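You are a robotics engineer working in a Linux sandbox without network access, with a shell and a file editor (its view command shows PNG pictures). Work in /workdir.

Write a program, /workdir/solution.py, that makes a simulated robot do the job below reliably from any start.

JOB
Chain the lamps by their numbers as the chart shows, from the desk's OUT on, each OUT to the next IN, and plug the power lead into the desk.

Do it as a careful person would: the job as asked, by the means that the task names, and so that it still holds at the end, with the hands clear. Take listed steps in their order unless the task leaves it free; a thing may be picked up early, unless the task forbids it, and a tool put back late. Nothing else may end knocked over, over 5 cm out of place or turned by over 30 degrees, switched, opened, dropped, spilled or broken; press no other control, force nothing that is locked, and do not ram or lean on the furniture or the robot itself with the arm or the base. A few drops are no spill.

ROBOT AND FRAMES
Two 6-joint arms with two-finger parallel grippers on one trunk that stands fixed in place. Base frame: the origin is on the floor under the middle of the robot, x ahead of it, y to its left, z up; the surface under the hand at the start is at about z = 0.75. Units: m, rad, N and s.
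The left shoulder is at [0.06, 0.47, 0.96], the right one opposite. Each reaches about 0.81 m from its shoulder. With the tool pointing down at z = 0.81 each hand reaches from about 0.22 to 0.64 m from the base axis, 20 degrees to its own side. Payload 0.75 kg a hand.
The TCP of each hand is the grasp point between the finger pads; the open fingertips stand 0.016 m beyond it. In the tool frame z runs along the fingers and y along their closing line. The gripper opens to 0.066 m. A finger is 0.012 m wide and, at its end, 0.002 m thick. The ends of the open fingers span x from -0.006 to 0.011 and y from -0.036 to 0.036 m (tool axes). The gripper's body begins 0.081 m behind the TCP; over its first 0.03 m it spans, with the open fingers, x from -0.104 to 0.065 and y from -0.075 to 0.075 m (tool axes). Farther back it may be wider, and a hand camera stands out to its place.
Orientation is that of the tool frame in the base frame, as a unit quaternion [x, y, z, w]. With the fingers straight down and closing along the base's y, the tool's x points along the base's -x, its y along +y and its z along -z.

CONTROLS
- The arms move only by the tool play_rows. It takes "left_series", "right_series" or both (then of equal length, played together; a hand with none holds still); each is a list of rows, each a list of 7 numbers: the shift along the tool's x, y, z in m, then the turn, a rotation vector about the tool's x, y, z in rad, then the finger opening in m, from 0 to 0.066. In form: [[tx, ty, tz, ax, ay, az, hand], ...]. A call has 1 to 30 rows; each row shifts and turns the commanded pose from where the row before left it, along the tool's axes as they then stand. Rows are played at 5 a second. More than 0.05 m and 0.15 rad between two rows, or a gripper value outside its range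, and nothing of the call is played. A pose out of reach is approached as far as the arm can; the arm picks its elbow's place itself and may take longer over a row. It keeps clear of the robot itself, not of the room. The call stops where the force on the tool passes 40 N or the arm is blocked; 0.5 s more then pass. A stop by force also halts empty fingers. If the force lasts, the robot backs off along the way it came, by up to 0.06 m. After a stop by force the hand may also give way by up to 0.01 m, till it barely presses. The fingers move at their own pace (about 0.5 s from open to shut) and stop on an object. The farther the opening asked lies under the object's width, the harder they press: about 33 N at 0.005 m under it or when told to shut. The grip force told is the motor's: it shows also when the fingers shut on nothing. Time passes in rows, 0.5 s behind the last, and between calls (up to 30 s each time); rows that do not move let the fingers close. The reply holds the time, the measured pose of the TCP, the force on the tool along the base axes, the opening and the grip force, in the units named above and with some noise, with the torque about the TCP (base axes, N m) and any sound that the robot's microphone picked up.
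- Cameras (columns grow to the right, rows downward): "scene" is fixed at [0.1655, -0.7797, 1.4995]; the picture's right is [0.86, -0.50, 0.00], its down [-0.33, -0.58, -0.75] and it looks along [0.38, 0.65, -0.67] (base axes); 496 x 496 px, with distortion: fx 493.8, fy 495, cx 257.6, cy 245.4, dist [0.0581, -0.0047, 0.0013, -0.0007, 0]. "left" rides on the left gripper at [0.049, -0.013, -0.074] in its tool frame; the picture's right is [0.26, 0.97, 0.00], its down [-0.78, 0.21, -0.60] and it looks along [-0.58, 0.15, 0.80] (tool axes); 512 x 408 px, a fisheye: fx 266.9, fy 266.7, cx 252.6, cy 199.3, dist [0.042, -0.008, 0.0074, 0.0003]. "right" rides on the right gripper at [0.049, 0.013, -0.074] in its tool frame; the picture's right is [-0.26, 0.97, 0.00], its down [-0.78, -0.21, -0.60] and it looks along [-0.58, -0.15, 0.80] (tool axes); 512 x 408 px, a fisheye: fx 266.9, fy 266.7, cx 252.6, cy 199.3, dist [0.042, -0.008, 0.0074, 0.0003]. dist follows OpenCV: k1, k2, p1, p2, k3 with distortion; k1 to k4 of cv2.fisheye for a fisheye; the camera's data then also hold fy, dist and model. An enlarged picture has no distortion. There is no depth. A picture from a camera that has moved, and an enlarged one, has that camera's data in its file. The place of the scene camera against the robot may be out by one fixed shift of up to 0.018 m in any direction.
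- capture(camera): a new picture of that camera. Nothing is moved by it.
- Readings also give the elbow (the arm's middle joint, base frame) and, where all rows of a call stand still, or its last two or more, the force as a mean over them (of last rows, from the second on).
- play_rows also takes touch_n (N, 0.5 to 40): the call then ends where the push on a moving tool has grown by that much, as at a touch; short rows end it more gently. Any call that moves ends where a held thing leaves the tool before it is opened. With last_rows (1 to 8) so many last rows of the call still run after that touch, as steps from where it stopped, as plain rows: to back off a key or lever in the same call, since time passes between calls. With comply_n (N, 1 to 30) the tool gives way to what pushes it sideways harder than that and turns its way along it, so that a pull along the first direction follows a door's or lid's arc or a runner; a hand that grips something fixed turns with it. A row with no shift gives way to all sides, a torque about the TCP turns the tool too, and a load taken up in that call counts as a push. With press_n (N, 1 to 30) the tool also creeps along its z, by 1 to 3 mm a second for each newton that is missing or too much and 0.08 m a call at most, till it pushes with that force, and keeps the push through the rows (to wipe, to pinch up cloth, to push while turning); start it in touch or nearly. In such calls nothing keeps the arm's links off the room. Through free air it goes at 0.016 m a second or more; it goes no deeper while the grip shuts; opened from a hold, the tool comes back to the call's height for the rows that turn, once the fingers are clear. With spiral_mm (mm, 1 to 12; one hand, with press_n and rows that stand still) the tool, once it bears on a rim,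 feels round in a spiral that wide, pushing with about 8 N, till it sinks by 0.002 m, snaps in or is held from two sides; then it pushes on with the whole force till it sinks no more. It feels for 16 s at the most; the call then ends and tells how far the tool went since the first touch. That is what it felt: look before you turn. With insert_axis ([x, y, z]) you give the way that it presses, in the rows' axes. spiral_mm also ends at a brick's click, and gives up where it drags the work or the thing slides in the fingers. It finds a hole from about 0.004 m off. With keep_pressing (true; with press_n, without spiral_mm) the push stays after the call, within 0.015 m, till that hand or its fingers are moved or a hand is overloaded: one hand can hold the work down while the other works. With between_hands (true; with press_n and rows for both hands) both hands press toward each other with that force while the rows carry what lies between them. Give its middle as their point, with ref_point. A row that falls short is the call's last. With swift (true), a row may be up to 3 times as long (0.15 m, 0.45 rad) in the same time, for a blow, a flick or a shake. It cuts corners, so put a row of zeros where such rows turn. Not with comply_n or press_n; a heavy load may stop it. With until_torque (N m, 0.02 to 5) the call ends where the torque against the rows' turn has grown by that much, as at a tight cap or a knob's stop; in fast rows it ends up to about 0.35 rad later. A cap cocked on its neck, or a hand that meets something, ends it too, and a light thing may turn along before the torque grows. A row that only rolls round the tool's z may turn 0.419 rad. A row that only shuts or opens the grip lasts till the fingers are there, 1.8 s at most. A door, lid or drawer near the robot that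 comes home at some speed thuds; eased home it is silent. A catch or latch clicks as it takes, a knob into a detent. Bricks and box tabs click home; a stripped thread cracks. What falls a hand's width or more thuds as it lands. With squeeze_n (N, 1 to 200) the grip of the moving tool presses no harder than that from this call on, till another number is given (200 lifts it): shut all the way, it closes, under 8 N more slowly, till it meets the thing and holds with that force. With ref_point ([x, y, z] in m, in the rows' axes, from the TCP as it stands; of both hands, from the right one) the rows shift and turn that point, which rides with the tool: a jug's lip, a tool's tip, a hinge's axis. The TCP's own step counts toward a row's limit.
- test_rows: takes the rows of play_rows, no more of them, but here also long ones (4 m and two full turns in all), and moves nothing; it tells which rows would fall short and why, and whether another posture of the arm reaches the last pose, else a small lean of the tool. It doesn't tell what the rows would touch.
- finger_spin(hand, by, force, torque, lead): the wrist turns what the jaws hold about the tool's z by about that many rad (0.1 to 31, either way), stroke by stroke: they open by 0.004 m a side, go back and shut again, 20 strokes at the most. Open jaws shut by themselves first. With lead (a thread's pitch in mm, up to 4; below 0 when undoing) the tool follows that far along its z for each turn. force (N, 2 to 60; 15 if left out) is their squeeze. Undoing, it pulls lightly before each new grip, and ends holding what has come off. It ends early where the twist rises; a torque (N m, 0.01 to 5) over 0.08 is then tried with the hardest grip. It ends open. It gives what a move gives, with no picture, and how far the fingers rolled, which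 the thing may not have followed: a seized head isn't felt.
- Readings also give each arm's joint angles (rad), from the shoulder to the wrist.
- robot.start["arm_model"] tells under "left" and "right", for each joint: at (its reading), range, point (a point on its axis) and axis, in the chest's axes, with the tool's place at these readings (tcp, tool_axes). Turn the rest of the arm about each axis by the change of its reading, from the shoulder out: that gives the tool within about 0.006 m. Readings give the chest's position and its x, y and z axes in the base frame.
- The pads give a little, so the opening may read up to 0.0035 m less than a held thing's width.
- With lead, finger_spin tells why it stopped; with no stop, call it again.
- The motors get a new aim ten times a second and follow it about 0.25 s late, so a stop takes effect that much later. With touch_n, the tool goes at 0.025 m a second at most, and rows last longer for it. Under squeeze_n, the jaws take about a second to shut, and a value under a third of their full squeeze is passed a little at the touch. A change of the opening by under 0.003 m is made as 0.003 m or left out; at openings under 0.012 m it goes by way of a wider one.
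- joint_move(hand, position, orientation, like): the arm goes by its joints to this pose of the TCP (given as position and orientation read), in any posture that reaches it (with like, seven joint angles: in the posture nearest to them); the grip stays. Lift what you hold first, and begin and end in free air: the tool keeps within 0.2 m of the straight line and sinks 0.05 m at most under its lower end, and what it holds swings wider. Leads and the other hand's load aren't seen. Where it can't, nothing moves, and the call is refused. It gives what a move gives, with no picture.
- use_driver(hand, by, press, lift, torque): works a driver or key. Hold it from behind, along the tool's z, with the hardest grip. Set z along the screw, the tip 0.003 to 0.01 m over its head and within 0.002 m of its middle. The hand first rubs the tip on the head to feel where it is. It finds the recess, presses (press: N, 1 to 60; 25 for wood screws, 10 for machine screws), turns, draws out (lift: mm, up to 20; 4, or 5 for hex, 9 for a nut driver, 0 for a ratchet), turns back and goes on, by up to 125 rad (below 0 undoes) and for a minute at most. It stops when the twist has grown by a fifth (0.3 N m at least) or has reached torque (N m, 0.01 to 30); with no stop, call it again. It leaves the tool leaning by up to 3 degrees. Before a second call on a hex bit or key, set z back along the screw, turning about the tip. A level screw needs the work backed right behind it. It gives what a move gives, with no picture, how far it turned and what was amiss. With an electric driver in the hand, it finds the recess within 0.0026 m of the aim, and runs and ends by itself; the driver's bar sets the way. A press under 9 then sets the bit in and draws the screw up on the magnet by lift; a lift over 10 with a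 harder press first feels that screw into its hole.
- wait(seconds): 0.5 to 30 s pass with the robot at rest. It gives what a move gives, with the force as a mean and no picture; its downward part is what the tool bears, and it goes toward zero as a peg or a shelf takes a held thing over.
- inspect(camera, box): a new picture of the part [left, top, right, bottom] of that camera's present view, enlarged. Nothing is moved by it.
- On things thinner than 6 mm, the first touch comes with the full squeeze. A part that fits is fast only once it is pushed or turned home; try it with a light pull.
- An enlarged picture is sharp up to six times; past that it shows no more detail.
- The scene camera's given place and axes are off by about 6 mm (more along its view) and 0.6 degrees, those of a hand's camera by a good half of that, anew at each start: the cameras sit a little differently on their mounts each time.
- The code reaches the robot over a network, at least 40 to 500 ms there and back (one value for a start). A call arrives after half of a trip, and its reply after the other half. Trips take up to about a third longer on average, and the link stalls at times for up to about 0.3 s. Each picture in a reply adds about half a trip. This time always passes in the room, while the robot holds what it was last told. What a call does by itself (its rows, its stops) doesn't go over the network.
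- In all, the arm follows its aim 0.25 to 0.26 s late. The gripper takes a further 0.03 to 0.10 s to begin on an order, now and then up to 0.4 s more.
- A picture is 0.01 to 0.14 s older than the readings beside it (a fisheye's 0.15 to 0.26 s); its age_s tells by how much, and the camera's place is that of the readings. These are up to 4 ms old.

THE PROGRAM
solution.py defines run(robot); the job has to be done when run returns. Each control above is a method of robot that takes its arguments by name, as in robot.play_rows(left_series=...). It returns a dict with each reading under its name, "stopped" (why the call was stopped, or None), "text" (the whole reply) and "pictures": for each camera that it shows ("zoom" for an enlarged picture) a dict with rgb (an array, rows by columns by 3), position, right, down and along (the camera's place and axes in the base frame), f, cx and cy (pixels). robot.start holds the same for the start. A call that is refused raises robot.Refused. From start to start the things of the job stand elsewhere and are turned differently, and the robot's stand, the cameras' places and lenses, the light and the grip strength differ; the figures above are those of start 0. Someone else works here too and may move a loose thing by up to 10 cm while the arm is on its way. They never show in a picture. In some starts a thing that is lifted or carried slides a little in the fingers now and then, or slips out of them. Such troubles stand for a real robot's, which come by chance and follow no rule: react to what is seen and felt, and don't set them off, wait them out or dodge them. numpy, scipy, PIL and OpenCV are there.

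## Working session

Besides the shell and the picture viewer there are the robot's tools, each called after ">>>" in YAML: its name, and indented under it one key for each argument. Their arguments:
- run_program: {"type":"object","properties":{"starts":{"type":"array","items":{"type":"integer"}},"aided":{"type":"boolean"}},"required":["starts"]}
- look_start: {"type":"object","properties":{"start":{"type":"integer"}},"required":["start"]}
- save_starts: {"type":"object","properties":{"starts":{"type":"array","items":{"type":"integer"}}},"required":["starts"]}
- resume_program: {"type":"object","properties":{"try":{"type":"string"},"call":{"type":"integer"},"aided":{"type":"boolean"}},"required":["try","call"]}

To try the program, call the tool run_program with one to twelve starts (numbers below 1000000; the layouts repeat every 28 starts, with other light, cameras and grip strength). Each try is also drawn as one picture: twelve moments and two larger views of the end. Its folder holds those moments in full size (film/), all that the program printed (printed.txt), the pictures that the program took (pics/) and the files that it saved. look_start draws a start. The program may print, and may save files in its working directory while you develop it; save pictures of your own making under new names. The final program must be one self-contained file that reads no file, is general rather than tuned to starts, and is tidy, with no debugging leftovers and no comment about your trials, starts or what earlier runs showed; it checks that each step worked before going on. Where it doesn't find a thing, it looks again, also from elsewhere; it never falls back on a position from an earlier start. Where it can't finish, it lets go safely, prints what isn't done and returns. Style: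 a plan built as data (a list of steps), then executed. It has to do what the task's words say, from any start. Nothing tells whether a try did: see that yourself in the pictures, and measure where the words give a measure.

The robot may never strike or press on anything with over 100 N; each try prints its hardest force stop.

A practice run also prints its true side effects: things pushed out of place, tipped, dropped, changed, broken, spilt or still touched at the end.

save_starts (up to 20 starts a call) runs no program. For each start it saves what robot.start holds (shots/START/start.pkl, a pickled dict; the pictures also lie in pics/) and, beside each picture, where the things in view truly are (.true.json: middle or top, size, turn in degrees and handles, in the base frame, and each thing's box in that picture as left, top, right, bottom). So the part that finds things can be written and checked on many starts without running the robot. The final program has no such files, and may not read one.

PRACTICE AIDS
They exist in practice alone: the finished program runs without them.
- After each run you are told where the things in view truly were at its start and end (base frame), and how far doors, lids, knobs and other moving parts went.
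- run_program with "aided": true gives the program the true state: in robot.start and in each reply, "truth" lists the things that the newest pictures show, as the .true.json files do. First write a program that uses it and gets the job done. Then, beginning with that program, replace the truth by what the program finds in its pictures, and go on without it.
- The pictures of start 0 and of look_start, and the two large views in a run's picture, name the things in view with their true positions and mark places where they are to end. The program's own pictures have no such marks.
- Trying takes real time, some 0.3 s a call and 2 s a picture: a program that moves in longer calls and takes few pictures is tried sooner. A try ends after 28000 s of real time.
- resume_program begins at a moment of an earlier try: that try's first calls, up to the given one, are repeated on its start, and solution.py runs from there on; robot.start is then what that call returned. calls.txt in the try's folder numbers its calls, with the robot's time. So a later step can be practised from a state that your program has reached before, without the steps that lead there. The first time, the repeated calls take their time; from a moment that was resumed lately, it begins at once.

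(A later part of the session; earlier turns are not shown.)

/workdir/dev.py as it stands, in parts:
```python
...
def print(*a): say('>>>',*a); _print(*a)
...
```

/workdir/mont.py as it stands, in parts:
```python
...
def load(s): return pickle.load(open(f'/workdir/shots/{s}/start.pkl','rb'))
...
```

```bash
cd /workdir && cat dev.py && cat build.sh && cat off.py && cat bm.py && cat e6.py && cat vw.py && ls
```

```text
# ================= dev helpers
import pickle as _pk, functools as _ft
np.set_printoptions(suppress=True,linewidth=200,precision=2)
_S=dict(calls=0,clock=0,view=0,depth=0,reply=None)
def keep(tag,**k):
    with open('log.pkl','ab') as f: _pk.dump(dict(tag=tag,call=_S['calls'],clock=_S['clock'],**k),f)
def mm(v): return np.round(np.asarray(v)*1000,1)
def six(v): return '%6.1f %6.1f %6.1f | %5.1f %5.1f %5.1f'%(*(v[:3]*1000),*(v[3:]/DEG))
def p6(T): return six(between(np.eye(4),T))
_print=print
def say(*a):
    with open('trace.txt','a') as f: _print('%4d %5.0f'%(_S['calls'],_S['clock']),*a,file=f)
def print(*a): say('>>>',*a); _print(*a)
class _Proxy:
    def __init__(s,r): s.r=r; s.start=r.start; s.Refused=r.Refused
    def __getattr__(s,n):
        def f(**k):
            _S['calls']+=1; R=getattr(s.r,n)(**k); _S['clock']=R.get('clock',_S['clock']); _S['reply']=R
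            if R.get('stopped') or R.get('heard') or 'out of reach' in R['text']:
                say('   !!',R.get('stopped'),R.get('heard'),[l for l in R['text'].split('\n') if 'out of reach' in l])
            return R
        return f
def _after(owner,name):
    def deco(g):
        f=getattr(owner,name) if owner else globals()[name]
        def w(*a,**k):
            try: r=f(*a,**k)
            except Failure as e: g(e,*a,**k); raise
            g(r,*a,**k); return r
        if owner: setattr(owner,name,w)
        else: globals()[name]=w
    return deco
_play=Hand.play
def _logged(self,rows,**o):
    aim=self.aim; q0=self.joints.copy(); r=_play(self,rows,**o); R=_S['reply']
    keep('call',hand=self.name,aim=self.solve(aim,self.joints),q=self.joints.copy(),q0=q0,F=self.force,T=np.array(R[self.name+'_wrist_torque']),stopped=r,heard=R.get('heard'),n=len(rows),gap=self.gap,pose=self.pose)
    self._lag=aim[:3,3]-self.chain(self.joints)[0][:3,3]
    return r
Hand.play=_logged
@_after(Hand,'look')
def _(v,h,*a,**k):
    import sys
    f=sys._getframe(2); names=[]
    while f and len(names)<2:
        if f.f_code.co_name not in('w','_o','look','view_from','<listcomp>'): names.append(f.f_code.co_name)
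        f=f.f_back
    v.n=_S['calls']; keep('view',hand=h.name,gap=h.gap,who='<'.join(names),**{k:getattr(v,k) for k in('size','focal','centre','fisheye','pose','joints','tool')})
@_after(None,'fit_outline')
def _(fit,v,im,pose,outline,*a,**k):
    keep('fit',n=v.n,pose=fit.pose,cam=v.pose,px=v.project(place(fit.pose,outline(fit.pose)[:,:3])).astype(np.float32),agree=fit.agreeing,vis=fit.visible)
@_after(Hand,'find_fingers')
def _(r,h): say('fingers',r,six(between(h.given_mount,h.mount)))
@_after(Rig,'sight_lamps')
def _(r,g,h,v): say('lamps',r,len(g.lamps),mm(v.tool[:3,3]))
@_after(Job,'survey')
def _(r,j):
    for u in j.rig.units: say(u.is_desk,p6(u.pose),u.digit_scores,u.lettering)
@_after(Job,'overlook')
def _(r,j,y,*a,**k):
    if not isinstance(r,Failure): say('over %.3f'%y,[(p.colour,*mm(p.pose[:2,3]).round().tolist(),round(heading(p.pose)/DEG),round(float(p.quality),2)) for p in r[1]])
@_after(Job,'make_plan')
def _(r,j): say([(s.title,s.colour,s.side,round(float(s.socket.pose[1,3]),3)) for s in r])
@_after(Plug,'follow')
def _(r,p,v,*a):
    keep('follow',n=v.n,pose=p.pose,colour=p.colour,q=p.quality,ok=r)
    if not r: say('   follow failed',p.colour,p6(p.pose),'q %.2f c %.2f'%(p.quality,p.coloured_share(v)))
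@_after(Job,'pick_up')
def _(r,j,h,t,p): say('pick',h.name,'tilt %.0f'%(t/DEG),p.colour,p6(p.pose),'gap',mm(h.gap),r if isinstance(r,Failure) else 'seat '+six(between(inverse(grasp_pose(t)),r.seat))+' q %.2f'%p.quality)
@_after(Job,'put_down')
def _(r,j,h,s): say('put down',p6(s))
_obs=Docking.observe
def _o(d,*a,**k):
    t0=d.tip; s0=d.hold.seat; r=_obs(d,*a,**k)
    say('  see',r,'kin',mm(t0),'vis',mm(d.tip),'seat',six(between(s0,d.hold.seat)),'q %.2f'%d.hold.plug.quality); keep('see',kin=t0,vis=d.tip,seat=d.hold.seat,mouth=d.mouth,ok=r,colour=d.hold.plug.colour,hand=d.hand.name); return r
Docking.observe=_o
@_after(Docking,'press')
def _(r,d,dep,ac,f):
    if f>2 or f<0: say('  press',f,mm(d.tip),'F',d.hand.force,'lag',mm(d.hand._lag))
@_after(Job,'is_home')
def _(r,j,s): say('HOME' if r==True else 'NOT HOME',s.title,six(j.__dict__.pop('home_miss',np.zeros(6))),'unit',p6(s.socket.unit.pose))
_run=run
def run(robot): _run(_Proxy(robot))
cd /workdir; cat src/*.py dev.py ${1:-exp.py} > solution.py; python3 -m pyflakes solution.py 2>/dev/null; python3 -c "import solution"; date
import glob,pickle,sys,os
exec(''.join(open(f).read() for f in sorted(glob.glob('/workdir/src/*.py'))))
from mont import grid,save
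np.set_printoptions(suppress=True,linewidth=200,precision=2)
def mm(v): return np.round(np.asarray(v)*1000,1)
def six(v): return '%6.1f %6.1f %6.1f | %5.1f %5.1f %5.1f'%(*(v[:3]*1000),*(v[3:]/DEG))
def p6(T): return six(between(np.eye(4),T))
def unview(d):
    v=View.__new__(View); v.__dict__.update(d); v.rgb=v.rgb.astype(np.float32); v.grey=v.rgb.mean(2); return v
def logs(run,tag=None):
    out=[]
    with open(f'/workdir/runs/{run}/log.pkl','rb') as f:
        while True:
            try: e=pickle.load(f)
            except EOFError: break
            if tag is None or e['tag'] in tag.split(','):
                if 'view' in e: e['view']=unview(e['view'])
                out.append(e)
    return out
def show(v,pts=(),k=1,gamma=1,col=(255,0,255)):
    im=(255*(v.rgb/255)**gamma).astype(np.uint8)
    if k!=1: im=cv2.resize(im,None,fx=k,fy=k,interpolation=cv2.INTER_CUBIC)
    if v.blocked is not None:
        for c in cv2.findContours(v.blocked,cv2.RETR_LIST,cv2.CHAIN_APPROX_NONE)[0]: cv2.polylines(im,[(c*k).astype(np.int32)],True,(0,200,255))
    for P in pts:
        for u in v.project(np.atleast_2d(P)):
            if abs(u).max()<3000: cv2.circle(im,tuple(((u+.5)*k-.5).round().astype(int)),1,col,-1)
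    return im

def reblock(v,gap,margin=.7*MM):
    v.blocked=np.zeros(v.grey.shape,np.uint8)
    for side in(1,-1): v.blocked|=v.outline(place(v.tool,finger_body(gap,side,70*MM,margin)))

def raw(run):
    out=[]
    with open(f'/workdir/runs/{run}/log.pkl','rb') as f:
        while True:
            try: out.append(pickle.load(f))
            except EOFError: return out
def getview(run,e,L=None):
    fs=sorted([f for f in glob.glob(f'/workdir/runs/{run}/pics/*.png') if not os.path.basename(f).startswith('000')],key=lambda f:int(os.path.basename(f).split('_')[0]))[e['k']:]
    v=View.__new__(View); v.__dict__.update({k:e[k] for k in('size','focal','centre','fisheye','pose','joints','tool')})
    v.rgb=cv2.imread(fs[0])[:,:,::-1].astype(np.float32); v.grey=v.rgb.mean(2); reblock(v,e['gap']); v.n=e['call']; v.gap=e['gap']; v.hand=e['hand']; v.who=e['who']
    return v
def views(run,sel=None):
    L=raw(run)
    for k,e in enumerate([e for e in L if e['tag']=='view']): e['k']=k
    for e in L:
        if e['tag']=='view' and (sel is None or (e['call'] in sel if not isinstance(sel,str) else sel in e['who'])):
            v=getview(run,e); v.fits=[f for f in L if f['tag']=='fit' and f['n']==e['call']]; v.follows=[f for f in L if f['tag']=='follow' and f['n']==e['call']]
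            v.sees=[f for f in L if f['tag']=='see' and f['call']==e['call']]
            yield v
def draw(v,gamma=.75,fits=True):
    im=(255*(v.rgb/255)**gamma).astype(np.uint8).copy()
    F=v.fits if fits else []
    F=[f for i,f in enumerate(F) if i==len(F)-1 or np.linalg.norm(F[i+1]['pose'][:3,3]-f['pose'][:3,3])>.007]
    for f in F:
        n=min(len(f['px']),len(f['agree']))
        for u,a,s in zip(f['px'][:n],f['agree'],f['vis']):
            if s and abs(u).max()<3000: cv2.circle(im,tuple(u.round().astype(int)),1,(255,0,255) if a else (0,255,255),-1)
    cv2.putText(im,f'{v.n} {v.who}',(5,18),0,.6,(255,255,255),2)
    return im
from off import *
lying,held=pickle.load(open('bm.pkl','rb'))
def V(d): return unview(dict(d['view'],blocked=d['view']['blocked'].copy()))
def nearmask(v):
    side=1 if v.hand=='right' else -1
    return v.outline(place(v.tool,finger_body(v.gap,side,70*MM,.7*MM)))
def run_lying(fn,verbose=False):
    rng=np.random.default_rng(0); rows=[]
    for d in lying:
        if (d['run'],d['n']) in SKIP or (d['run']=='017_start1' and d['n']>150) or (d['run']=='017_start8' and d['n']>240): continue
        v=V(d); P=d['pose']; ray=unit_vector(P[:3,3]-v.eye); p=P[:3,3]+ray*(.7576-P[2,3])/ray[2]
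        plug=Plug(d['colour'],level(p+np.r_[rng.normal(size=2)*2*MM,0],heading(P)+rng.normal()*2*DEG))
        ok=fn(plug,v); e=between(level(plug.pose[:3,3],heading(plug.pose)),plug.pose)
        rows.append((d['run'][-1],d['n'],d['colour'],ok,plug.quality,(plug.middle[2]-.7576)/MM,e[3]/DEG,e[4]/DEG)); d['new']=plug
    for c in (*LEAD_COLOURS,POWER):
        R=np.array([r[3:] for r in rows if r[2]==c and r[0]!='8'],float); print('%7s n %2d ok %.2f q %.2f min %.2f | z %.1f+-%.1f roll %.1f+-%.1f pitch %.1f+-%.1f'%(c,len(R),R[:,0].mean(),R[:,1].mean(),R[:,1].min(),*[x for i in(2,3,4) for x in(R[:,i].mean(),R[:,i].std())]))
    if verbose:
        for r in rows:
            if not r[3] or r[4]<.85: print(r)
SKIP=set()
def run_held(fn,verbose=False):
    rng=np.random.default_rng(0); groups=[]; 
    for d in held:
        v=V(d); v.blocked=nearmask(v)
        if d['who'].startswith('pick_up'):
            tilt=np.arctan2(v.tool[:2,2]@d['pose'][:2,0],-v.tool[2,2]); tilt=round(tilt/DEG/5)*5*DEG
            seat=inverse(grasp_pose(tilt)); groups.append([]); 
            if d['q']>.85: seat=inverse(v.tool)@d['pose']
            seat=seat@motion(np.r_[rng.normal(size=3)*[1.5,.3,1]*MM,0,0,0]); entered=False
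        plug=Plug(d['colour'],v.tool@seat); ent=d['who'].endswith('enter'); ok=fn(plug,v,not ent); d['new']=plug
        if ok: seat=inverse(v.tool)@plug.pose
        entered|=ent
        tip=place(plug.pose,X*plug.tip[1,0]); 
        groups[-1].append((d,ok,plug.quality,place(inverse(v.tool),tip),entered,seat))
    for c in (*LEAD_COLOURS,POWER):
        G=[g for g in groups if g[0][0]['colour']==c]; A=[e for g in G for e in g]
        dev=[]
        for g in G:
            T=np.array([e[3] for e in g if not e[4] and e[1]])
            if len(T)>1: dev+=list((T-T[-1])[:-1])
        dev=np.array(dev)/MM
        ys=np.array([e[3][1]*(1 if e[0]['view']['hand']=='left' else -1) for e in A if e[1]])/MM
        print('%7s n %3d ok %.2f q %.2f min %.2f | tip dev rms %s max %s  y %.2f+-%.2f'%(c,len(A),np.mean([e[1] for e in A]),np.mean([e[2] for e in A]),min(e[2] for e in A),np.sqrt((dev**2).mean(0)),abs(dev).max(0),ys.mean(),ys.std()))
    if verbose:
        for g in groups:
            for e in g:
                if not e[1] or e[2]<.8: print(e[0]['run'],e[0]['n'],e[0]['colour'],e[1],round(e[2],2))
def pic(ds,cols=3,**o):
    ims=[]
    for d in ds:
        v=V(d); p=d['new']; im=show(v,[place(p.pose,p.outline(v,p.pose,**o)[:,:3])],gamma=.75); cv2.putText(im,'%s %d %.2f'%(d['run'][-1],d['n'],p.quality),(2,15),0,.5,(255,255,255)); ims.append(im)
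    save('a.png',grid(ims,cols))
def pick(S,spec): return [d for d in S if (d['run'][-1],d['n']) in spec]
from bm import *
import bm, off
G=off.__dict__
def cs(view, colour):
    red, green, blue = balanced(view).transpose(2, 0, 1)
    total = red + green + blue + 100
    if colour == POWER: return np.minimum(400*(red-green)/total,0) - 0.3*np.maximum(green,50)
    if colour == "white": return 0.5 * np.minimum(red,140) + 600 * np.minimum(red - green,0) / total
    lead={'blue':400 * (blue - 0.6 * green - 0.4 * red),'yellow':300 * (red - blue)+14*total}.get(colour,300 * (red - 0.5 * green - 0.5 * blue)+18*total)/total
    return 80*np.tanh(lead/K)
G['colour_strength']=cs
LS=np.r_[3 * MM, 3 * MM, 2.5 * MM, 4 * DEG, 4 * DEG, 6 * DEG]
HS=np.r_[2.5 * MM, MM, 2.5 * MM, 1.5 * DEG, 4 * DEG, 1.5 * DEG]
def mk(r1,r2,tip=False):
    def f(p,v,search,spread,with_tip):
        p.pose=rough=best_shift(v,cs(v,p.colour),p.pose,p.outline(v,p.pose,any_change=p.colour==POWER),lattice(*search)@p.pose[:3,:3].T,depth=MM,toll=.005)[0]
        p.refine(v,spread,r1,any_change=p.colour==POWER and len(r2)>0)
        if r2: p.refine(v,spread,r2,rough,with_tip=with_tip,any_change=True)
        return p.quality>.5
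    return f
for K in (45,70):
    run_lying(lambda p,v:mk((2.5,1.5,1,.6),())(p,v,(4,4,0),LS,False))
    run_held(lambda p,v,t:mk((1.5,1),(.8,.5,.4))(p,v,(6,1,1),HS,t))
from off import *
ims=[]; cols=4; nofit=False
for a in sys.argv[1:]:
    if a.startswith('-c'): cols=int(a[2:]); continue
    if a=='-n': nofit=True; continue
    run,sel=a.split(':'); run=run.replace('/','_start'); run=run.zfill(3+len(run)-run.index('_'))
    if sel[0].isdigit():
        s=set()
        for p in sel.split(','):
            b=list(map(int,p.split('-'))); s|=set(range(b[0],b[-1]+1))
        sel=s
    ims+=[draw(v,fits=not nofit) for v in views(run,sel)]
g=grid(ims,cols)
if g.shape[1]>1700: g=cv2.resize(g,None,fx=1700/g.shape[1],fy=1700/g.shape[1],interpolation=cv2.INTER_AREA)
save('a.png',g); print(len(ims))
ba.py
ba2.py
ba3.py
ba_init.pkl
ba_out.pkl
bm.pkl
bm.py
bm_prep.py
build.sh
dev.py
e1.py
e2.py
e3.py
e4.py
e5.py
e6.py
e7.py
exp.py
exp2.py
exp3.py
exp_ins.py
f1.py
f2.py
k1.py
k2.py
k3.py
k4.py
k5.py
kin.py
lib0.py
m1.py
m2.py
mont.py
off.py
p1.py
pics
runs
s1.py
shots
solution.py
src
src_017
start0
t1.py
t10.py
t11.py
t12.py
t2.py
t3.py
t4.py
t5.py
t6.py
t7.py
t8.py
t9.py
v
vw.py
```

View /workdir/start0/pics/000_scene.png

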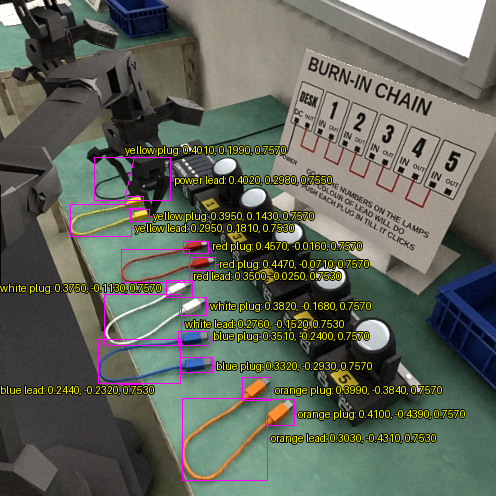

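```bash
cd /workdir && ls shots | tr '\n' ' ' && python3 - <<'E'
import json,glob
for s in range(28):
    items={}
    for f in sorted(glob.glob(f'shots/{s}/**/*.true.json',recursive=True)):
        d=json.load(open(f))
        if s==0 and 'scene' in f: print(json.dumps(d)[:1500])
        break
E
ls shots/0 shots/0/pics
```

```text
0 1 10 11 12 13 14 15 16 17 18 19 2 20 21 22 23 24 25 26 27 3 4 5 6 7 8 9 shots/0:
pics
start.pkl

shots/0/pics:
000_left.json
000_left.png
000_left.true.json
000_right.json
000_right.png
000_right.true.json
000_scene.json
000_scene.png
000_scene.true.json
```

```bash
cd /workdir && ls runs | tail -8; ls runs/017_start0; cat runs/017_start0/trace.txt | cut -c1-220 | head -150
```

```text
016_start0
016_start1
016_start4
016_start8
017_start0
017_start1
017_start4
017_start8
calls.txt
film
film.png
log.pkl
pics
printed.txt
solution.py
trace.txt
   4     7 fingers True    1.7   -0.7    2.5 |   0.1  -0.1  -0.1
   8    12 lamps 2 2 [421.7  35.8 892.8]
  10    14 lamps 0 2 [424.4 140.3 890. ]
  12    16 lamps 0 2 [421.  250.4 891.2]
  15    20 fingers True    2.3    0.2   -8.8 |   0.1   0.0   0.3
  17    23 lamps 2 3 [415.1 -37.1 891.3]
  19    25 lamps 0 3 [ 421.5 -140.1  891.6]
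  21    26 lamps 0 3 [ 421.7 -251.6  893.7]
  23    28 lamps 1 4 [ 419.4 -359.   892.7]
  25    30 lamps 1 5 [ 420.9 -466.9  884.1]
  27    32 lamps 1 5 [ 424.5 -579.1  887.4]
  27    32 False  497.7   49.5  750.0 |   0.0   0.0  -0.3 [0.36 0.22 0.2  0.12 0.16] [ 6.92 26.01]
  27    32 False  496.9  -78.2  750.0 |   0.0   0.0  -0.3 [0.37 0.52 0.64 0.34 0.49] [12.67 47.12]
  27    32 True  498.9  189.7  750.0 |   0.0   0.0   0.1 [0. 0. 0. 0. 0.] [0. 0.]
  27    32 False  496.3 -205.7  750.0 |   0.0   0.0  -0.1 [0.13 0.22 0.16 0.08 0.11] [ 3.95 15.01]
  27    32 False  496.2 -334.8  750.0 |   0.0   0.0  -0.4 [0.15 0.14 0.19 0.34 0.15] [ 6.54 25.04]
  27    32 False  482.9 -462.6  750.0 |   0.0   0.0   0.1 [0.31 0.35 0.52 0.32 0.69] [16.03 55.58]
  29    34 over -0.451 [('orange', 410.0, -437.0, 11, 0.93), ('orange', 400.0, -382.0, 10, 0.94), ('blue', 351.0, -242.0, -20, 0.82)]
  31    38 over -0.312 [('orange', 399.0, -383.0, 11, 0.98), ('orange', 410.0, -438.0, 12, 0.92), ('red', 449.0, -72.0, -8, 0.71), ('blue', 352.0, -244.0, -20, 0.97), ('blue', 333.0, -297.0, -20, 0.94), ('white', 377.0, 
  33    41 over -0.172 [('orange', 394.0, -383.0, 13, 0.35), ('orange', 400.0, -392.0, -10, 0.41), ('red', 459.0, -18.0, -11, 0.91), ('red', 441.0, -72.0, -10, 0.58), ('blue', 352.0, -244.0, -20, 1.0), ('blue', 333.0, -2
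  35    44 over -0.033 [('yellow', 397.0, 142.0, -6, 0.98), ('yellow', 399.0, 200.0, -5, 0.57), ('red', 458.0, -18.0, -11, 0.9), ('red', 448.0, -73.0, -11, 0.85), ('blue', 352.0, -245.0, -22, 0.9), ('blue', 354.0, -225.0
  38    52 over 0.106 [('yellow', 397.0, 138.0, -7, 0.94), ('yellow', 403.0, 193.0, -6, 0.91), ('red', 450.0, -82.0, -11, 0.97), ('red', 446.0, -22.0, -8, 0.38), ('white', 377.0, -122.0, 6, 0.95), ('white', 226.0, 270.0,
  40    54 over 0.245 [('yellow', 398.0, 135.0, -6, 0.89), ('yellow', 404.0, 192.0, -5, 0.81), ('red', 463.0, -30.0, -7, 0.67)]
  40    54 [("the desk's OUT", 'yellow', 1, 0.155), ("lamp 1's IN", 'yellow', 0, 0.078), ("lamp 1's OUT", 'red', 1, 0.022), ("lamp 2's IN", 'red', 0, -0.178), ("lamp 2's OUT", 'white', -1, -0.234), ("lamp 3's IN", 'white
  42    57 over 0.143 [('yellow', 397.0, 137.0, -7, 0.94), ('yellow', 403.0, 193.0, -6, 0.94)]
  51    67 pick left tilt 15 yellow  404.9  195.6  785.2 |  -0.0  -2.7  -5.6 gap 15.8 seat   -0.2    0.4   -0.4 |   0.8  -2.6   0.3 q 0.99
  54    72   see True kin [-30.2   0.4  -0. ] vis [-31.6  -0.8  -1.9] seat    0.0   -0.0   -0.0 |  -0.1  -0.2  -0.1 q 0.95
  58    76   see True kin [-5.4 -0.7  0.2] vis [-5.5 -0.9  0.7] seat   -0.5   -0.1    0.5 |  -0.4   0.4   0.2 q 0.99
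  61    80   press 5 [1.4 0.  1.1] F [-9.6  2.9  3.1] lag [12.7 10.8  0.4]
  62    80   see True kin [1.4 0.  1.1] vis [ 1.3 -0.5  1.2] seat   -0.1   -0.2    0.1 |  -0.1  -0.0  -0.3 q 1.00
  63    81   press 8 [ 4.4 -0.3  1.1] F [-17.1   7.1   2.8] lag [17.3 16.6  3.3]
  64    83   press 10 [ 5.7 -0.3  1.2] F [-21.1   7.    3.6] lag [23.4 21.1  4.4]
  65    84   press 12 [ 6.1 -0.2  1.2] F [-20.1   5.8   4.3] lag [28.5 25.2  5.8]
  66    85   press 14 [ 6.5 -0.3  1.3] F [-21.5   4.3   1.6] lag [32.7 29.5  7. ]
  67    86   press 16 [ 6.7 -0.2  1.5] F [-20.4   3.1   2.4] lag [37.  33.6  8.3]
  68    88   press 19 [7.2 0.3 1.4] F [-24.4   2.6   2.5] lag [42.8 39.6 10.5]
  69    89    !! None snap []
  69    89   press 22 [11.1  1.1  1.6] F [-27.9   2.8  -1.6] lag [45.4 45.8 12.4]
  75    96 HOME the desk's OUT   -0.2    0.4    0.1 |   0.1   0.9   0.1 unit  500.5  189.7  750.0 |   0.0   0.0  -0.1
  77    98 over 0.165 [('yellow', 452.0, 114.0, 2, 0.9)]
  86   109 pick left tilt 15 yellow  452.0  121.1  784.6 |  -0.3  -1.5   1.6 gap 15.8 seat    1.8    0.3    1.4 |  -0.1  -1.7  -0.1 q 0.95
  89   113   see True kin [-30.8   3.1  -1.4] vis [-33.9   1.6  -2.1] seat   -0.6   -0.1    0.5 |  -0.1   0.2   0.1 q 0.95
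  93   117   see True kin [-5.  -1.1  0.5] vis [-4.9 -1.3  0.5] seat    0.3    0.1   -0.2 |  -0.1  -0.1  -0.1 q 0.99
  95   118   see True kin [-5.  -0.9  0.3] vis [-4.1 -0.2 -0.1] seat    0.0    0.0   -0.0 |   0.0  -0.0   0.1 q 0.93
  98   123   press 5 [ 2.1 -0.1  0.5] F [-7.3  2.6  3.3] lag [16.6 13.4  0.2]
  99   123   see True kin [ 2.1 -0.1  0.5] vis [ 1.8 -0.4  0.8] seat   -0.0   -0.1    0.4 |  -0.0  -1.3  -0.2 q 0.98
 100   124   press 8 [4.7 0.2 0.8] F [-15.3   8.2   2.4] lag [24.8 20.6  2.6]
 101   126   press 10 [6.4 0.8 1.2] F [-20.    9.6   2.8] lag [31.7 26.2  3.5]
 102   127   press 12 [6.8 0.9 1.1] F [-18.3   5.6   3.2] lag [38.7 32.2  5. ]
 103   128   press 14 [7.4 1.3 0.9] F [-26.4  10.9   4. ] lag [44.  37.6  6.4]
 104   129    !! None snap []
 104   129   press 16 [11.4  1.4  1. ] F [-18.1   1.5   1.9] lag [46.3 43.4  7.6]
 110   137 HOME lamp 1's IN   -0.0    0.3   -0.4 |   0.6   0.9   0.1 unit  499.7   50.4  750.0 |   0.0   0.0  -0.8
 113   143 over -0.051 [('red', 458.0, -18.0, -11, 0.8), ('red', 448.0, -73.0, -11, 0.9)]
 123   158 pick left tilt 35 red  462.1  -13.6  779.8 |   1.0  -0.7 -10.9 gap 15.8 seat    0.1    0.4    2.1 |   0.5  -1.1   0.4 q 0.96
 126   162   see True kin [-29.9   1.5  -2. ] vis [-31.6  -1.5  -1.7] seat   -0.3   -0.1    0.1 |  -0.3   0.1  -0.1 q 0.94
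 130   166   see True kin [-5.4 -1.8  0.5] vis [-7.6 -2.8  0.9] seat    0.4   -0.0   -0.1 |  -0.6  -0.1  -0.1 q 1.00
 132   168   see True kin [-5.4  0.4 -0.9] vis [-7.2 -0.3 -0. ] seat   -1.4   -0.2    0.5 |   0.4   0.2   0.1 q 0.98
 135   172   press 5 [-5.6 -2.5  0.2] F [-14.8   8.6   6.3] lag [26.1 17.   1.5]
 136   172   see True kin [-5.6 -2.5  0.2] vis [-6.6 -1.9  0.1] seat   -0.0    0.1    0.1 |   0.2   0.0   0.2 q 0.98
 138   175   see True kin [-30.6  -0.   -1.6] vis [-24.2   1.6  -3. ] seat    1.7    0.3   -0.4 |  -0.5  -1.1  -0.2 q 1.00
 142   179   see True kin [-5.7 -0.4 -1.1] vis [-7.2 -0.2 -0.6] seat   -1.2   -0.1    0.5 |   0.2   0.0   0.3 q 0.92
 145   184   press 5 [0.3 0.2 1.4] F [-11.8  10.    1.1] lag [19.3 14.8  0.9]
 146   184   see True kin [0.3 0.2 1.4] vis [-1.5 -0.5  1.4] seat    0.7   -0.1   -0.0 |  -0.4  -0.3  -0.4 q 0.97
 147   185   press 8 [ 1.  -0.4  1.7] F [-12.3   6.1   0.6] lag [27.4 23.1  4. ]
 148   187   press 10 [ 2.9 -0.4  1.8] F [-15.2   7.5   1.3] lag [34.8 29.4  5.6]
 149   188   press 12 [ 3.2 -0.3  1.9] F [-18.9   9.    0.9] lag [42.9 35.3  6.9]
 150   189   press 14 [ 3.5 -0.1  1.9] F [-17.9   5.8   1.8] lag [49.5 41.4  8.3]
 151   190   press 16 [ 3.7 -0.   2. ] F [-22.6   9.    1.3] lag [53.9 44.6 10.1]
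 152   191    !! None snap []
 152   191   press 19 [7.9 0.1 2.2] F [-15.8  -1.3  -1.8] lag [51.8 42.4 13.9]
 158   198 HOME lamp 1's OUT   -0.3    0.4   -0.2 |   0.5   1.0  -0.9 unit  500.4   49.8  750.0 |   0.0   0.0  -0.6
 161   205 over -0.045 [('red', 449.0, -74.0, -18, 0.83)]
 170   215 pick right tilt 15 red  451.1  -74.2  779.9 |  -1.8  -0.4 -18.2 gap 15.8 seat    0.2   -0.3    1.2 |  -1.4  -0.7   0.1 q 0.92
 173   220   see True kin [-31.7  -0.2   1. ] vis [-32.8   0.8   0.2] seat    0.0   -0.0   -0.0 |   1.2  -0.1  -0.1 q 1.00
 177   224   see True kin [-5.2  0.4 -0. ] vis [-5.5  0.6 -0.3] seat    0.0    0.0   -0.0 |   0.3   0.0   0.0 q 0.99
 180   228   press 5 [ 1.9 -0.4  0.2] F [-6.7 -0.2  1.5] lag [11.2 -9.1 -0. ]
 181   228   see True kin [ 1.9 -0.4  0.2] vis [1.2 0.  0.5] seat   -0.2    0.1    0.2 |   0.1  -0.3   0.2 q 1.00
 182   230   press 8 [ 2.2 -0.3  0.3] F [-11.6  -3.2   2. ] lag [ 17.9 -14.3   2.3]
 183   231   press 10 [ 5.2 -0.6  0.6] F [-12.8  -2.4  -0.7] lag [ 19.7 -17.9   3.1]
 184   232   press 12 [6.9 0.  0.4] F [-17.   -3.7   1.3] lag [ 24.8 -22.6   5. ]
 185   233   press 14 [ 8.  -0.2  0.4] F [-21.9  -3.4   1.7] lag [ 29.2 -25.9   6. ]
 186   234   press 16 [ 8.5 -0.4  0.4] F [-23.   -4.6   2.3] lag [ 33.4 -30.    7.4]
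 187   236    !! None snap []
 187   236   press 19 [12.7 -1.1  0.4] F [-18.9  -0.2   0.8] lag [ 35.2 -35.    9.4]
 193   242 HOME lamp 2's IN    0.2   -0.2   -0.2 |  -0.1  -0.0  -0.4 unit  498.5 -206.8  750.0 |   0.0   0.0  -0.1
 195   245 over -0.122 [('white', 383.0, -168.0, 10, 1.0), ('white', 372.0, -122.0, -170, 0.73)]
 204   256 pick right tilt 15 white  383.4 -165.7  787.4 |   0.1  -0.8  10.3 gap 15.8 seat    1.4    0.0    1.8 |  -0.8  -0.8   0.2 q 0.90
 207   260   see True kin [-30.4   1.    0.5] vis [-30.3   1.2  -0.2] seat    0.0   -0.0   -0.0 |  -0.1  -0.0  -0.1 q 0.99
 211   264   see True kin [-6.5  0.2 -0.4] vis [-6.8  0.3 -0.6] seat   -0.2    0.1    0.2 |   0.2   0.0  -0.0 q 0.89
 214   268   press 5 [ 1.8 -0.1  0.4] F [-12.   -4.2   2.5] lag [ 9.6 -7.9  0.5]
 215   268   see True kin [ 1.8 -0.1  0.4] vis [2.3 0.2 0.2] seat    0.1   -0.1   -0.0 |  -0.1  -0.0  -0.1 q 0.98
 216   270   press 8 [ 5.7 -0.2  0.4] F [-10.6  -0.8   3.2] lag [ 12.6 -11.6   2.7]
 217   271   press 10 [ 6.9 -0.3  0.3] F [-19.4  -5.    4.2] lag [ 17.7 -14.7   4.4]
 218   272   press 12 [ 7.7 -0.4  0.3] F [-22.3  -5.7   5.2] lag [ 21.1 -17.6   5.3]
 219   273   press 14 [ 9.8 -0.5  0.5] F [-15.9  -1.6   0.2] lag [ 22.8 -20.2   6.7]
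 220   274    !! None snap []
 220   274   press 16 [11.7 -0.7  0.3] F [-23.4  -2.8   1.4] lag [ 25.8 -23.2   8.4]
 226   281 HOME lamp 2's OUT   -0.2   -0.1    0.1 |   0.9   0.5   0.0 unit  498.3 -206.8  750.0 |   0.0   0.0  -0.1
 228   283 over -0.145 [('white', 408.0, -107.0, 44, 0.72)]
 237   295 pick right tilt 20 white  408.2 -106.4  784.1 |   0.6  -0.6  45.3 gap 15.8 seat   -7.5   -0.1    2.0 |   0.0  -1.2   0.4 q 0.95
 240   300   see True kin [-31.3  -1.    1.3] vis [-32.7  -0.4   0.9] seat   -0.2    0.1    0.1 |  -0.3   0.1   0.1 q 1.00
 244   304   see True kin [-5.6  0.3 -0.1] vis [-5.4  0.2 -0.8] seat    0.1   -0.0   -0.1 |   0.1  -0.0  -0.0 q 1.00
 247   308   press 5 [ 2.8 -0.2  0.2] F [-14.1  -9.7   5.3] lag [ 15.7 -14.1  -0.9]
 248   308   see True kin [ 2.8 -0.2  0.2] vis [2.1 0.4 0.2] seat   -0.0    0.1   -0.1 |   0.0   0.3   0.1 q 1.00
 249   310   press 8 [ 5.1 -0.2  0.4] F [-16.5  -8.5   3.1] lag [ 25.3 -22.3   1.2]
 250   312   press 10 [7.1 0.3 0.2] F [-17.   -7.5   2.5] lag [ 32.5 -29.4   2.8]
 251   313   press 12 [7.5 0.1 0.2] F [-18.8  -6.7   2.8] lag [ 40.4 -35.1   4. ]
 252   314    !! None snap []
 252   314   press 14 [11.2 -0.7  0.4] F [-16.9  -4.9   0.6] lag [ 43.3 -40.6   5.1]
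 258   321 HOME lamp 3's IN   -0.0   -0.2   -0.1 |  -0.2  -0.1   0.3 unit  498.3  -77.8  750.0 |   0.0   0.0  -0.1
 260   324 over -0.244 [('blue', 352.0, -242.0, -19, 0.9), ('blue', 332.0, -297.0, -20, 0.99)]
 269   334 pick right tilt 15 blue  355.0 -240.9  785.5 |  -1.1  -1.0 -18.4 gap 15.8 seat    1.2   -0.3   -0.3 |  -1.3  -1.2   0.4 q 0.93
 272   340   see True kin [-29.1   0.8   0.8] vis [-29.6   1.8   0.3] seat   -0.2    0.0    0.1 |   0.6   0.1  -0.2 q 0.92
 276   344   see True kin [-6.4 -1.2 -1.1] vis [-6.4 -1.1 -1.5] seat    0.7   -0.2   -0.6 |   0.2  -0.4   0.1 q 0.92
 278   345   see True kin [-4.6 -1.4 -0.7] vis [-5.9 -1.  -0.1] seat   -0.8    0.2    0.7 |   0.3   0.4  -0.4 q 0.90
 280   347   see True kin [-3.1 -0.3  0.1] vis [-2.   0.  -0.4] seat    0.3   -0.1   -0.3 |   0.9  -0.6   0.2 q 0.97
 283   350   press 5 [ 2.8 -0.8 -0.1] F [-10.2  -5.2   1.6] lag [ 13.3 -10.8   0.1]
 284   350   see True kin [ 2.8 -0.8 -0.1] vis [1.9 0.4 0.5] seat   -0.5    0.3    0.6 |  -0.0   0.1   0.3 q 0.95
 285   352   press 8 [ 4.5 -0.3  0.5] F [-10.5  -2.9   1.7] lag [ 21.3 -17.8   1.9]
 286   354   press 10 [ 6.3 -0.   0.5] F [-18.   -6.4   0.9] lag [ 27.3 -23.9   3.1]
 287   355   press 12 [ 6.7 -0.1  0.5] F [-21.3  -6.7   1.8] lag [ 33.8 -28.8   4.4]
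 288   356   press 14 [ 7.1 -0.3  0.3] F [-24.6  -7.8   2.5] lag [ 38.8 -33.6   5.8]
 289   357   press 16 [ 7.5 -0.5  0.3] F [-25.3  -6.3   3. ] lag [ 43.8 -39.    6.8]
 290   358   press 19 [ 9.  -0.5  0.2] F [-14.1   3.7  -3.9] lag [ 50.  -46.8   9. ]
 291   359    !! None snap []
 291   359   press 22 [12.1 -0.5  0.4] F [-26.   -3.2   0.5] lag [ 51.2 -46.2  11.9]
 297   366 HOME lamp 3's OUT    0.1   -0.2   -0.2 |  -0.5  -0.4  -0.0 unit  498.7  -78.6  750.0 |   0.0   0.0  -0.0
 299   369 over -0.270 [('blue', 336.0, -300.0, -80, 1.0)]
 308   381 pick right tilt 10 blue  339.8 -297.5  784.9 |  -1.7  -0.2 -78.0 gap 15.9 seat    2.7   -0.1    1.1 |  -1.6  -2.5   0.7 q 0.88
 311   387   see True kin [-30.    2.6  -0.9] vis [-31.4   2.3  -1.3] seat   -0.2   -0.1    0.2 |   1.2   0.4  -0.6 q 0.96
 315   391   see True kin [-5.5  0.9  0.1] vis [-5.4  1.2  0.2] seat    0.1   -0.0   -0.1 |   0.6  -0.1  -0.1 q 0.96
 317   393   see True kin [-4.7  0.3 -0.8] vis [-4.4  0.7 -0.7] seat    0.1   -0.0   -0.1 |   0.2  -0.1  -0.0 q 0.99
 320   396   press 5 [ 1.5 -0.3  0. ] F [-10.6  -1.6   2.9] lag [ 8.6 -7.   2. ]
 321   396   see True kin [ 1.5 -0.3  0. ] vis [1.3 0.  0.3] seat    0.1    0.1    0.0 |   0.7  -0.7   0.4 q 1.00
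 322   398   press 8 [ 2.6 -0.3  0.4] F [-14.1  -0.8  -1.4] lag [12.4 -9.8  3.9]
 323   399   press 10 [ 4.9 -0.2  0.4] F [-13.5  -0.3  -1.5] lag [ 13.7 -12.1   5.2]
 324   400   press 12 [6.4 0.6 0.5] F [-16.1  -1.5  -0.7] lag [ 17.  -14.8   6.5]
 325   401   press 14 [7.  0.4 0.3] F [-21.5  -2.3   1.6] lag [ 20.1 -16.1   7.9]
 326   402   press 16 [7.3 0.2 0.2] F [-20.7  -0.7   1.1] lag [ 22.9 -18.4   9.1]
 327   403   press 19 [7.7 0.  0. ] F [-23.4  -1.7   0.7] lag [ 26.2 -21.4  11.2]
 328   404   press 22 [ 8.3 -0.8  0.1] F [-29.1  -1.7  -1.7] lag [ 29.5 -23.7  13.1]
 329   405   press 25 [ 8.9 -0.6 -0. ] F [-27.9   0.4  -0.7] lag [ 32.9 -27.8  15.3]
 330   406    !! None snap []
 330   406   press 28 [12.7 -0.8  1. ] F [-29.5   1.   -2.5] lag [ 33.2 -30.1  16.5]
 336   413 HOME lamp 4's IN    0.2   -0.1   -0.2 |   0.9  -0.6  -0.4 unit  497.8 -334.3  750.0 |   0.0   0.0  -0.1
 338   416 over -0.410 [('orange', 409.0, -438.0, 11, 0.93), ('orange', 398.0, -382.0, 12, 0.97)]
 347   426 pick right tilt 5 orange  399.9 -379.3  784.6 |   0.0  -1.1  11.3 gap 15.8 seat   -1.7   -0.2    1.2 |  -1.0  -1.2  -0.3 q 0.94
 350   430   see True kin [-31.2   3.1  -0.4] vis [-31.1   3.6  -0.7] seat   -0.3    0.1    0.3 |  -0.3   0.2  -0.0 q 1.00
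 354   434   see True kin [-5.4  3.9  2.9] vis [-5.7  4.1  2.3] seat   -0.1    0.0    0.0 |  -0.0  -0.0   0.0 q 0.98
```

```bash
cd /workdir && python3 - <<'E'
import json,glob
d=json.load(open('shots/0/pics/000_scene.true.json')); print(json.dumps(d)[:1200])
for s in range(28):
    d=json.load(open(f'shots/{s}/pics/000_scene.true.json'))
    T=d if isinstance(d,list) else d.get('things',d)
    out=[]
    for t in T:
        n=t['name']; p=t.get('middle') or t.get('top') or t.get('position')
        if 'plug' in n or 'power lead' in n: out.append((p[1],'%s(%d,%d,%s)'%(n.split()[0][:2],p[0]*1000,p[1]*1000,round(t.get('turn',t.get('yaw',0))))))
        if 'lamp' in n or 'desk' in n: out.append((p[1]+10,'%s(%d,%d)'%(n.replace('lamp ','L')[:4],p[0]*1000,p[1]*1000)))
    print(s,' '.join(o[1] for o in sorted(out,reverse=True)))
E
```

```text
{"time_s": 0.0, "things": [{"name": "yellow lead", "centre": [0.295, 0.181, 0.753], "corners": [[0.242, 0.16, 0.752], [0.366, 0.146, 0.757], [0.371, 0.202, 0.757], [0.253, 0.214, 0.752]], "top_z": 0.757, "box": [70, 204, 131, 236]}, {"name": "yellow plug", "centre": [0.401, 0.199, 0.757], "size": [0.017, 0.015, 0.045], "yaw": -96.0, "tilt": 90, "foot_top_z": [0.75, 0.765], "box": [125, 196, 143, 208]}, {"name": "yellow plug", "centre": [0.395, 0.143, 0.757], "size": [0.017, 0.015, 0.045], "yaw": -96.0, "tilt": 90, "foot_top_z": [0.75, 0.765], "box": [130, 209, 149, 221]}, {"name": "red lead", "centre": [0.35, -0.025, 0.753], "corners": [[0.289, -0.033, 0.752], [0.418, -0.066, 0.757], [0.428, -0.011, 0.757], [0.302, 0.007, 0.752]], "top_z": 0.757, "box": [121, 249, 189, 282]}, {"name": "red plug", "centre": [0.457, -0.016, 0.757], "size": [0.017, 0.015, 0.045], "yaw": -101.0, "tilt": 90, "foot_top_z": [0.75, 0.765], "box": [183, 241, 208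, 253]}, {"name": "red plug", "centre": [0.447, -0.071, 0.757], "size": [0.017, 0.015, 0.045], "yaw": -101.0, "tilt": 90, "foot_top_z": [0.75, 0.765], "box": [189, 257, 215, 270]}, {"name": "white lead", "centre": [0.276, -0.152, 0.753], "corners": [Traceback (most recent call last):
  File "<stdin>", line 9, in <module>
TypeError: 'NoneType' object is not subscriptable
```

```bash
cd /workdir && python3 - <<'E'
import json,glob
for s in range(28):
    d=json.load(open(f'shots/{s}/pics/000_scene.true.json'))
    T=d['things']
    out=[]
    if s==0: print([t['name'] for t in T])
    for t in T:
        n=t['name']; p=t.get('centre') or t.get('top') or t.get('middle')
        if p is None: continue
        if 'plug' in n : out.append((p[1],'%s(%d,%d,%s)'%(n.split()[0][:2],p[0]*1000,p[1]*1000,round(t.get('yaw',0)+90))))
        if 'lamp' in n or 'desk' in n: out.append((p[1]+10,'%s(%d,%d)'%(n.replace('lamp ','L')[:4],p[0]*1000,p[1]*1000)))
    print(s,' '.join(o[1] for o in sorted(out,reverse=True)))
E
```

```text
['yellow lead', 'yellow plug', 'yellow plug', 'red lead', 'red plug', 'red plug', 'white lead', 'white plug', 'white plug', 'blue lead', 'blue plug', 'blue plug', 'orange lead', 'orange plug', 'orange plug', 'power lead']
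0 ye(401,199,-6) ye(395,143,-6) re(457,-16,-11) re(447,-71,-11) wh(375,-113,7) wh(382,-168,7) bl(351,-240,-20) bl(332,-293,-20) or(399,-384,11) or(410,-439,11)
1 ye(418,205,18) ye(436,152,19) re(509,30,-8) re(501,-26,-8) wh(443,-88,16) wh(458,-142,16) bl(451,-198,9) bl(459,-253,9) or(427,-349,-8) or(418,-405,-8)
2 ye(476,195,-22) ye(455,143,-22) re(501,57,-22) re(480,5,-22) wh(417,-31,31) wh(446,-79,31) bl(421,-172,5) bl(426,-228,5) or(466,-317,9) or(475,-372,9)
3 ye(495,60,9) ye(504,5,9) re(427,-99,21) re(447,-151,21) wh(355,-175,25) wh(378,-227,25) bl(484,-315,-21) bl(463,-367,-21) or(467,-508,-14) or(453,-562,-14)
4 ye(502,236,-9) ye(493,180,-9) re(495,75,-20) re(475,22,-20) wh(488,-93,-23) wh(466,-144,-23) bl(515,-195,-4) bl(510,-250,-4) or(458,-321,-27) or(433,-371,-27)
5 ye(241,65,78) ye(336,26,57) re(348,-79,-37) re(324,-100,-29) wh(391,-149,-23) wh(369,-200,-23) bl(351,-284,-26) bl(327,-335,-26) or(382,-387,-15) or(367,-441,-15)
6 ye(401,290,-28) ye(374,241,-28) re(443,208,2) re(445,152,2) wh(363,-12,-10) wh(354,-67,-10) bl(448,-177,-5) bl(443,-233,-5) or(334,-262,37) or(368,-307,37)
7 ye(465,269,-2) ye(463,213,-2) re(501,162,6) re(507,106,6) wh(484,22,13) wh(497,-33,13) bl(463,-158,5) bl(468,-214,5) or(502,-275,-38) or(467,-319,-38)
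8 ye(444,119,14) ye(457,64,14) re(467,12,31) re(496,-36,31) wh(492,-107,16) wh(507,-161,16) bl(481,-257,16) bl(496,-311,16) or(398,-376,23) or(420,-428,23)
9 ye(423,132,24) ye(450,82,23) re(498,-27,-39) re(471,-77,-40) wh(452,-127,-23) wh(430,-179,-23) bl(419,-262,7) bl(426,-317,7) or(462,-443,9) or(471,-498,9)
10 ye(480,274,-28) ye(455,224,-28) re(464,152,25) re(488,102,25) wh(471,-29,-2) wh(469,-85,-2) bl(366,-110,9) bl(375,-165,9) or(436,-279,9) or(444,-334,9)
11 ye(433,143,-28) ye(407,94,-28) re(400,14,-10) re(390,-42,-10) wh(364,-143,21) wh(384,-196,21) bl(454,-296,-15) bl(440,-350,-15) or(366,-380,-27) or(341,-430,-27)
12 ye(480,207,-19) ye(461,154,-19) re(420,106,-23) re(398,54,-23) wh(427,-83,26) wh(474,-139,16) bl(415,-203,-35) bl(382,-248,-35) or(468,-287,-5) or(464,-343,-5)
13 ye(461,176,-22) ye(440,124,-22) re(469,-4,-24) re(446,-55,-24) wh(513,-146,-1) wh(513,-202,-1) bl(389,-244,22) bl(406,-290,33) or(462,-398,-26) or(445,-452,-27)
14 ye(441,203,0) ye(440,147,0) re(428,88,21) re(448,36,21) wh(383,18,-4) wh(379,-38,-4) bl(400,-149,20) bl(419,-202,15) or(385,-274,-14) or(378,-330,-13)
15 ye(386,233,-12) ye(374,178,-12) re(320,72,26) re(345,22,26) wh(354,-98,-9) wh(345,-153,-9) bl(377,-226,3) bl(380,-282,3) or(379,-367,15) or(394,-421,15)
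16 ye(407,283,-4) ye(403,227,-4) re(465,118,0) re(466,62,0) wh(393,-31,34) wh(421,-72,35) bl(392,-149,-11) bl(385,-206,-9) or(371,-303,27) or(397,-353,27)
17 ye(470,166,1) ye(471,110,1) re(414,14,31) re(442,-34,31) wh(439,-131,21) wh(459,-183,21) bl(450,-256,24) bl(471,-307,25) or(403,-397,-4) or(405,-433,1)
18 ye(438,154,3) ye(441,98,3) re(375,41,30) re(405,-7,31) wh(389,-69,-7) wh(381,-126,-11) bl(382,-192,3) bl(385,-248,3) or(392,-359,23) or(414,-410,23)
19 ye(431,153,28) ye(458,104,28) re(464,9,4) re(468,-47,4) wh(511,-116,3) wh(514,-172,3) bl(433,-214,4) bl(436,-270,4) or(410,-363,23) or(432,-414,23)
20 ye(414,132,-20) ye(395,79,-20) re(395,1,14) re(411,-53,16) wh(399,-140,-38) wh(364,-185,-35) bl(427,-234,36) bl(460,-279,36) or(323,-383,19) or(342,-435,20)
21 ye(430,80,-14) ye(417,25,-14) re(396,-43,-5) re(391,-99,-5) wh(414,-152,31) wh(442,-200,31) bl(397,-288,-31) bl(369,-338,-31) or(347,-394,-10) or(337,-449,-10)
22 ye(478,69,14) ye(492,14,14) re(458,-100,-20) re(439,-153,-20) wh(458,-236,-6) wh(453,-292,-6) bl(487,-348,14) bl(500,-403,14) or(436,-497,20) or(455,-549,20)
23 ye(361,157,23) ye(383,106,23) re(323,41,37) re(357,-4,37) wh(350,-132,25) wh(374,-183,25) bl(336,-236,22) bl(357,-288,22) or(388,-419,3) or(391,-475,3)
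24 ye(462,231,-14) ye(448,177,-14) re(334,134,20) re(353,81,20) wh(368,5,35) wh(401,-41,35) bl(433,-177,-4) bl(429,-233,-4) or(337,-288,31) or(366,-335,31)
25 ye(438,57,-10) ye(428,2,-10) re(414,-58,10) re(424,-113,10) wh(388,-196,32) wh(420,-244,33) bl(426,-303,-33) bl(396,-348,-35) or(407,-447,-18) or(390,-500,-18)
26 ye(445,107,5) ye(450,51,5) re(412,-3,23) re(434,-54,23) wh(456,-126,25) wh(479,-177,25) bl(399,-256,27) bl(424,-306,27) or(429,-429,-3) or(426,-485,-3)
27 ye(424,194,-18) ye(407,141,-18) re(417,37,-5) re(413,-18,-5) wh(308,-62,37) wh(342,-106,37) bl(381,-181,26) bl(406,-231,26) or(392,-339,22) or(412,-391,22)
```

```bash
cd /workdir && grep -n "black" runs/017_start0/trace.txt | cut -c1-200 | head -40; cat e7.py; python3 - <<'E'
from bm import *
print([(d['run'],d['n'],d['who']) for d in held if d['colour']=='black'])
print([(d['run'],d['n'],d['who']) for d in lying if d['colour']=='black'])
E
```

```text
24:  40    54 [("the desk's OUT", 'yellow', 1, 0.155), ("lamp 1's IN", 'yellow', 0, 0.078), ("lamp 1's OUT", 'red', 1, 0.022), ("lamp 2's IN", 'red', 0, -0.178), ("lamp 2's OUT", 'white', -1, -0.234),
782:1409  1562 over 0.225 [('black', 463.0, 238.0, 3, 0.94)]
783:1418  1572 pick left tilt 15 black  462.2  242.1  789.2 |  -0.6  -0.6   2.5 gap 15.9 seat   -4.1   -0.1    2.7 |   0.5  -0.3  -1.2 q 0.71
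784:1421  1577    follow failed black  451.0  224.5  772.9 |  -0.7   0.4   0.5 q 0.19 c 0.94
786:1428  1588 >>> the desk's power socket: the black plug isn't seen in the fingers
787:1433  1593 over 0.238 [('black', 461.0, 228.0, 2, 0.87)]
788:1442  1604 pick left tilt 15 black  457.0  235.4  786.7 |   1.2   0.4   3.9 gap 15.8 seat   -4.8    0.3    2.9 |   1.6   0.3   0.8 q 0.77
789:1445  1608    follow failed black  450.4  223.1  773.0 |  -0.9  -0.1   1.5 q 0.23 c 0.90
791:1452  1619 >>> the desk's power socket: the black plug isn't seen in the fingers
792:1457  1624 over 0.229 [('black', 458.0, 219.0, 1, 0.94)]
793:1466  1634    follow failed black  453.6  222.5  791.8 |   0.9  -2.0   3.2 q 0.38 c 0.97
794:1466  1634 pick left tilt 15 black  453.6  222.5  791.8 |   0.9  -2.0   3.2 gap 15.8 the black plug isn't seen in the fingers
795:1466  1634 >>> the desk's power socket: the black plug isn't seen in the fingers
796:1471  1640 over 0.219 [('black', 459.0, 216.0, 2, 0.93)]
797:1480  1650 pick left tilt 15 black  457.6  218.1  790.4 |   0.7   0.6   1.3 gap 15.8 seat   -1.8   -0.3    4.1 |   1.9   1.2  -0.9 q 0.55
800:1489  1660    follow failed black  483.0  226.3  777.3 |   0.1  -0.5   0.3 q 0.42 c 0.98
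802:1496  1670 >>> the desk's power socket: the black plug isn't seen in the fingers
803:1501  1675 over 0.216 [('black', 453.0, 208.0, 1, 0.96)]
804:1510  1685 pick left tilt 15 black  449.9  210.1  789.3 |   0.3  -1.1   3.3 gap 15.8 seat   -5.6    0.5    3.1 |   1.4  -0.6   1.3 q 0.80
805:1513  1689    follow failed black  449.1  225.8  772.3 |   0.0   0.3   1.1 q 0.28 c 0.93
807:1520  1700 >>> the desk's power socket: the black plug isn't seen in the fingers
808:1525  1706 over 0.208 [('black', 450.0, 200.0, -1, 0.97)]
809:1534  1716 pick left tilt 15 black  449.4  201.7  790.3 |   1.0  -0.2   0.1 gap 15.8 seat   -4.7   -0.1    2.4 |   2.2   0.8   0.0 q 0.56
811:1541  1724    follow failed black  481.6  227.0  774.4 |  -0.3   0.1   1.4 q 0.35 c 0.94
813:1548  1734 >>> the desk's power socket: the black plug isn't seen in the fingers
exec(open('e6.py').read().split('for K in')[0])
K=60
run_lying(lambda p,v:mk((2.5,1.5,1,.6),())(p,v,(4,4,0),LS,False))
run_held(lambda p,v,t:mk((1.5,1),(.8,.5,.4))(p,v,(6,1,1),HS,t))
ims=[]
for d in pick(lying,{('0',1411),('0',1415)})+pick(held,{('0',1418),('0',1483),('0',1489),('0',1541)}):
    v=V(d); p=d['new']; im=show(v,[place(p.pose,p.outline(v,p.pose,with_tip=True)[:,:3])],gamma=.55,k=1.5); ims.append(im[60:620,220:680])
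save('a.png',grid(ims,3))
[('017_start0', 1418, 'pick_up<connect'), ('017_start0', 1421, 'observe<run'), ('017_start0', 1442, 'pick_up<connect'), ('017_start0', 1445, 'observe<run'), ('017_start0', 1466, 'pick_up<connect'), ('017_start0', 1480, 'pick_up<connect'), ('017_start0', 1483, 'observe<run'), ('017_start0', 1487, 'observe<line_up'), ('017_start0', 1489, 'observe<line_up'), ('017_start0', 1510, 'pick_up<connect'), ('017_start0', 1513, 'observe<run'), ('017_start0', 1534, 'pick_up<connect'), ('017_start0', 1537, 'observe<run'), ('017_start0', 1541, 'observe<line_up')]
[('017_start0', 1411, 'pick_up<connect'), ('017_start0', 1415, 'pick_up<connect'), ('017_start0', 1435, 'pick_up<connect'), ('017_start0', 1439, 'pick_up<connect'), ('017_start0', 1459, 'pick_up<connect'), ('017_start0', 1463, 'pick_up<connect'), ('017_start0', 1473, 'pick_up<connect'), ('017_start0', 1477, 'pick_up<connect'), ('017_start0', 1503, 'pick_up<connect'), ('017_start0', 1507, 'pick_up<connect'), ('017_start0', 1527, 'pick_up<connect'), ('017_start0', 1531, 'pick_up<connect')]
```

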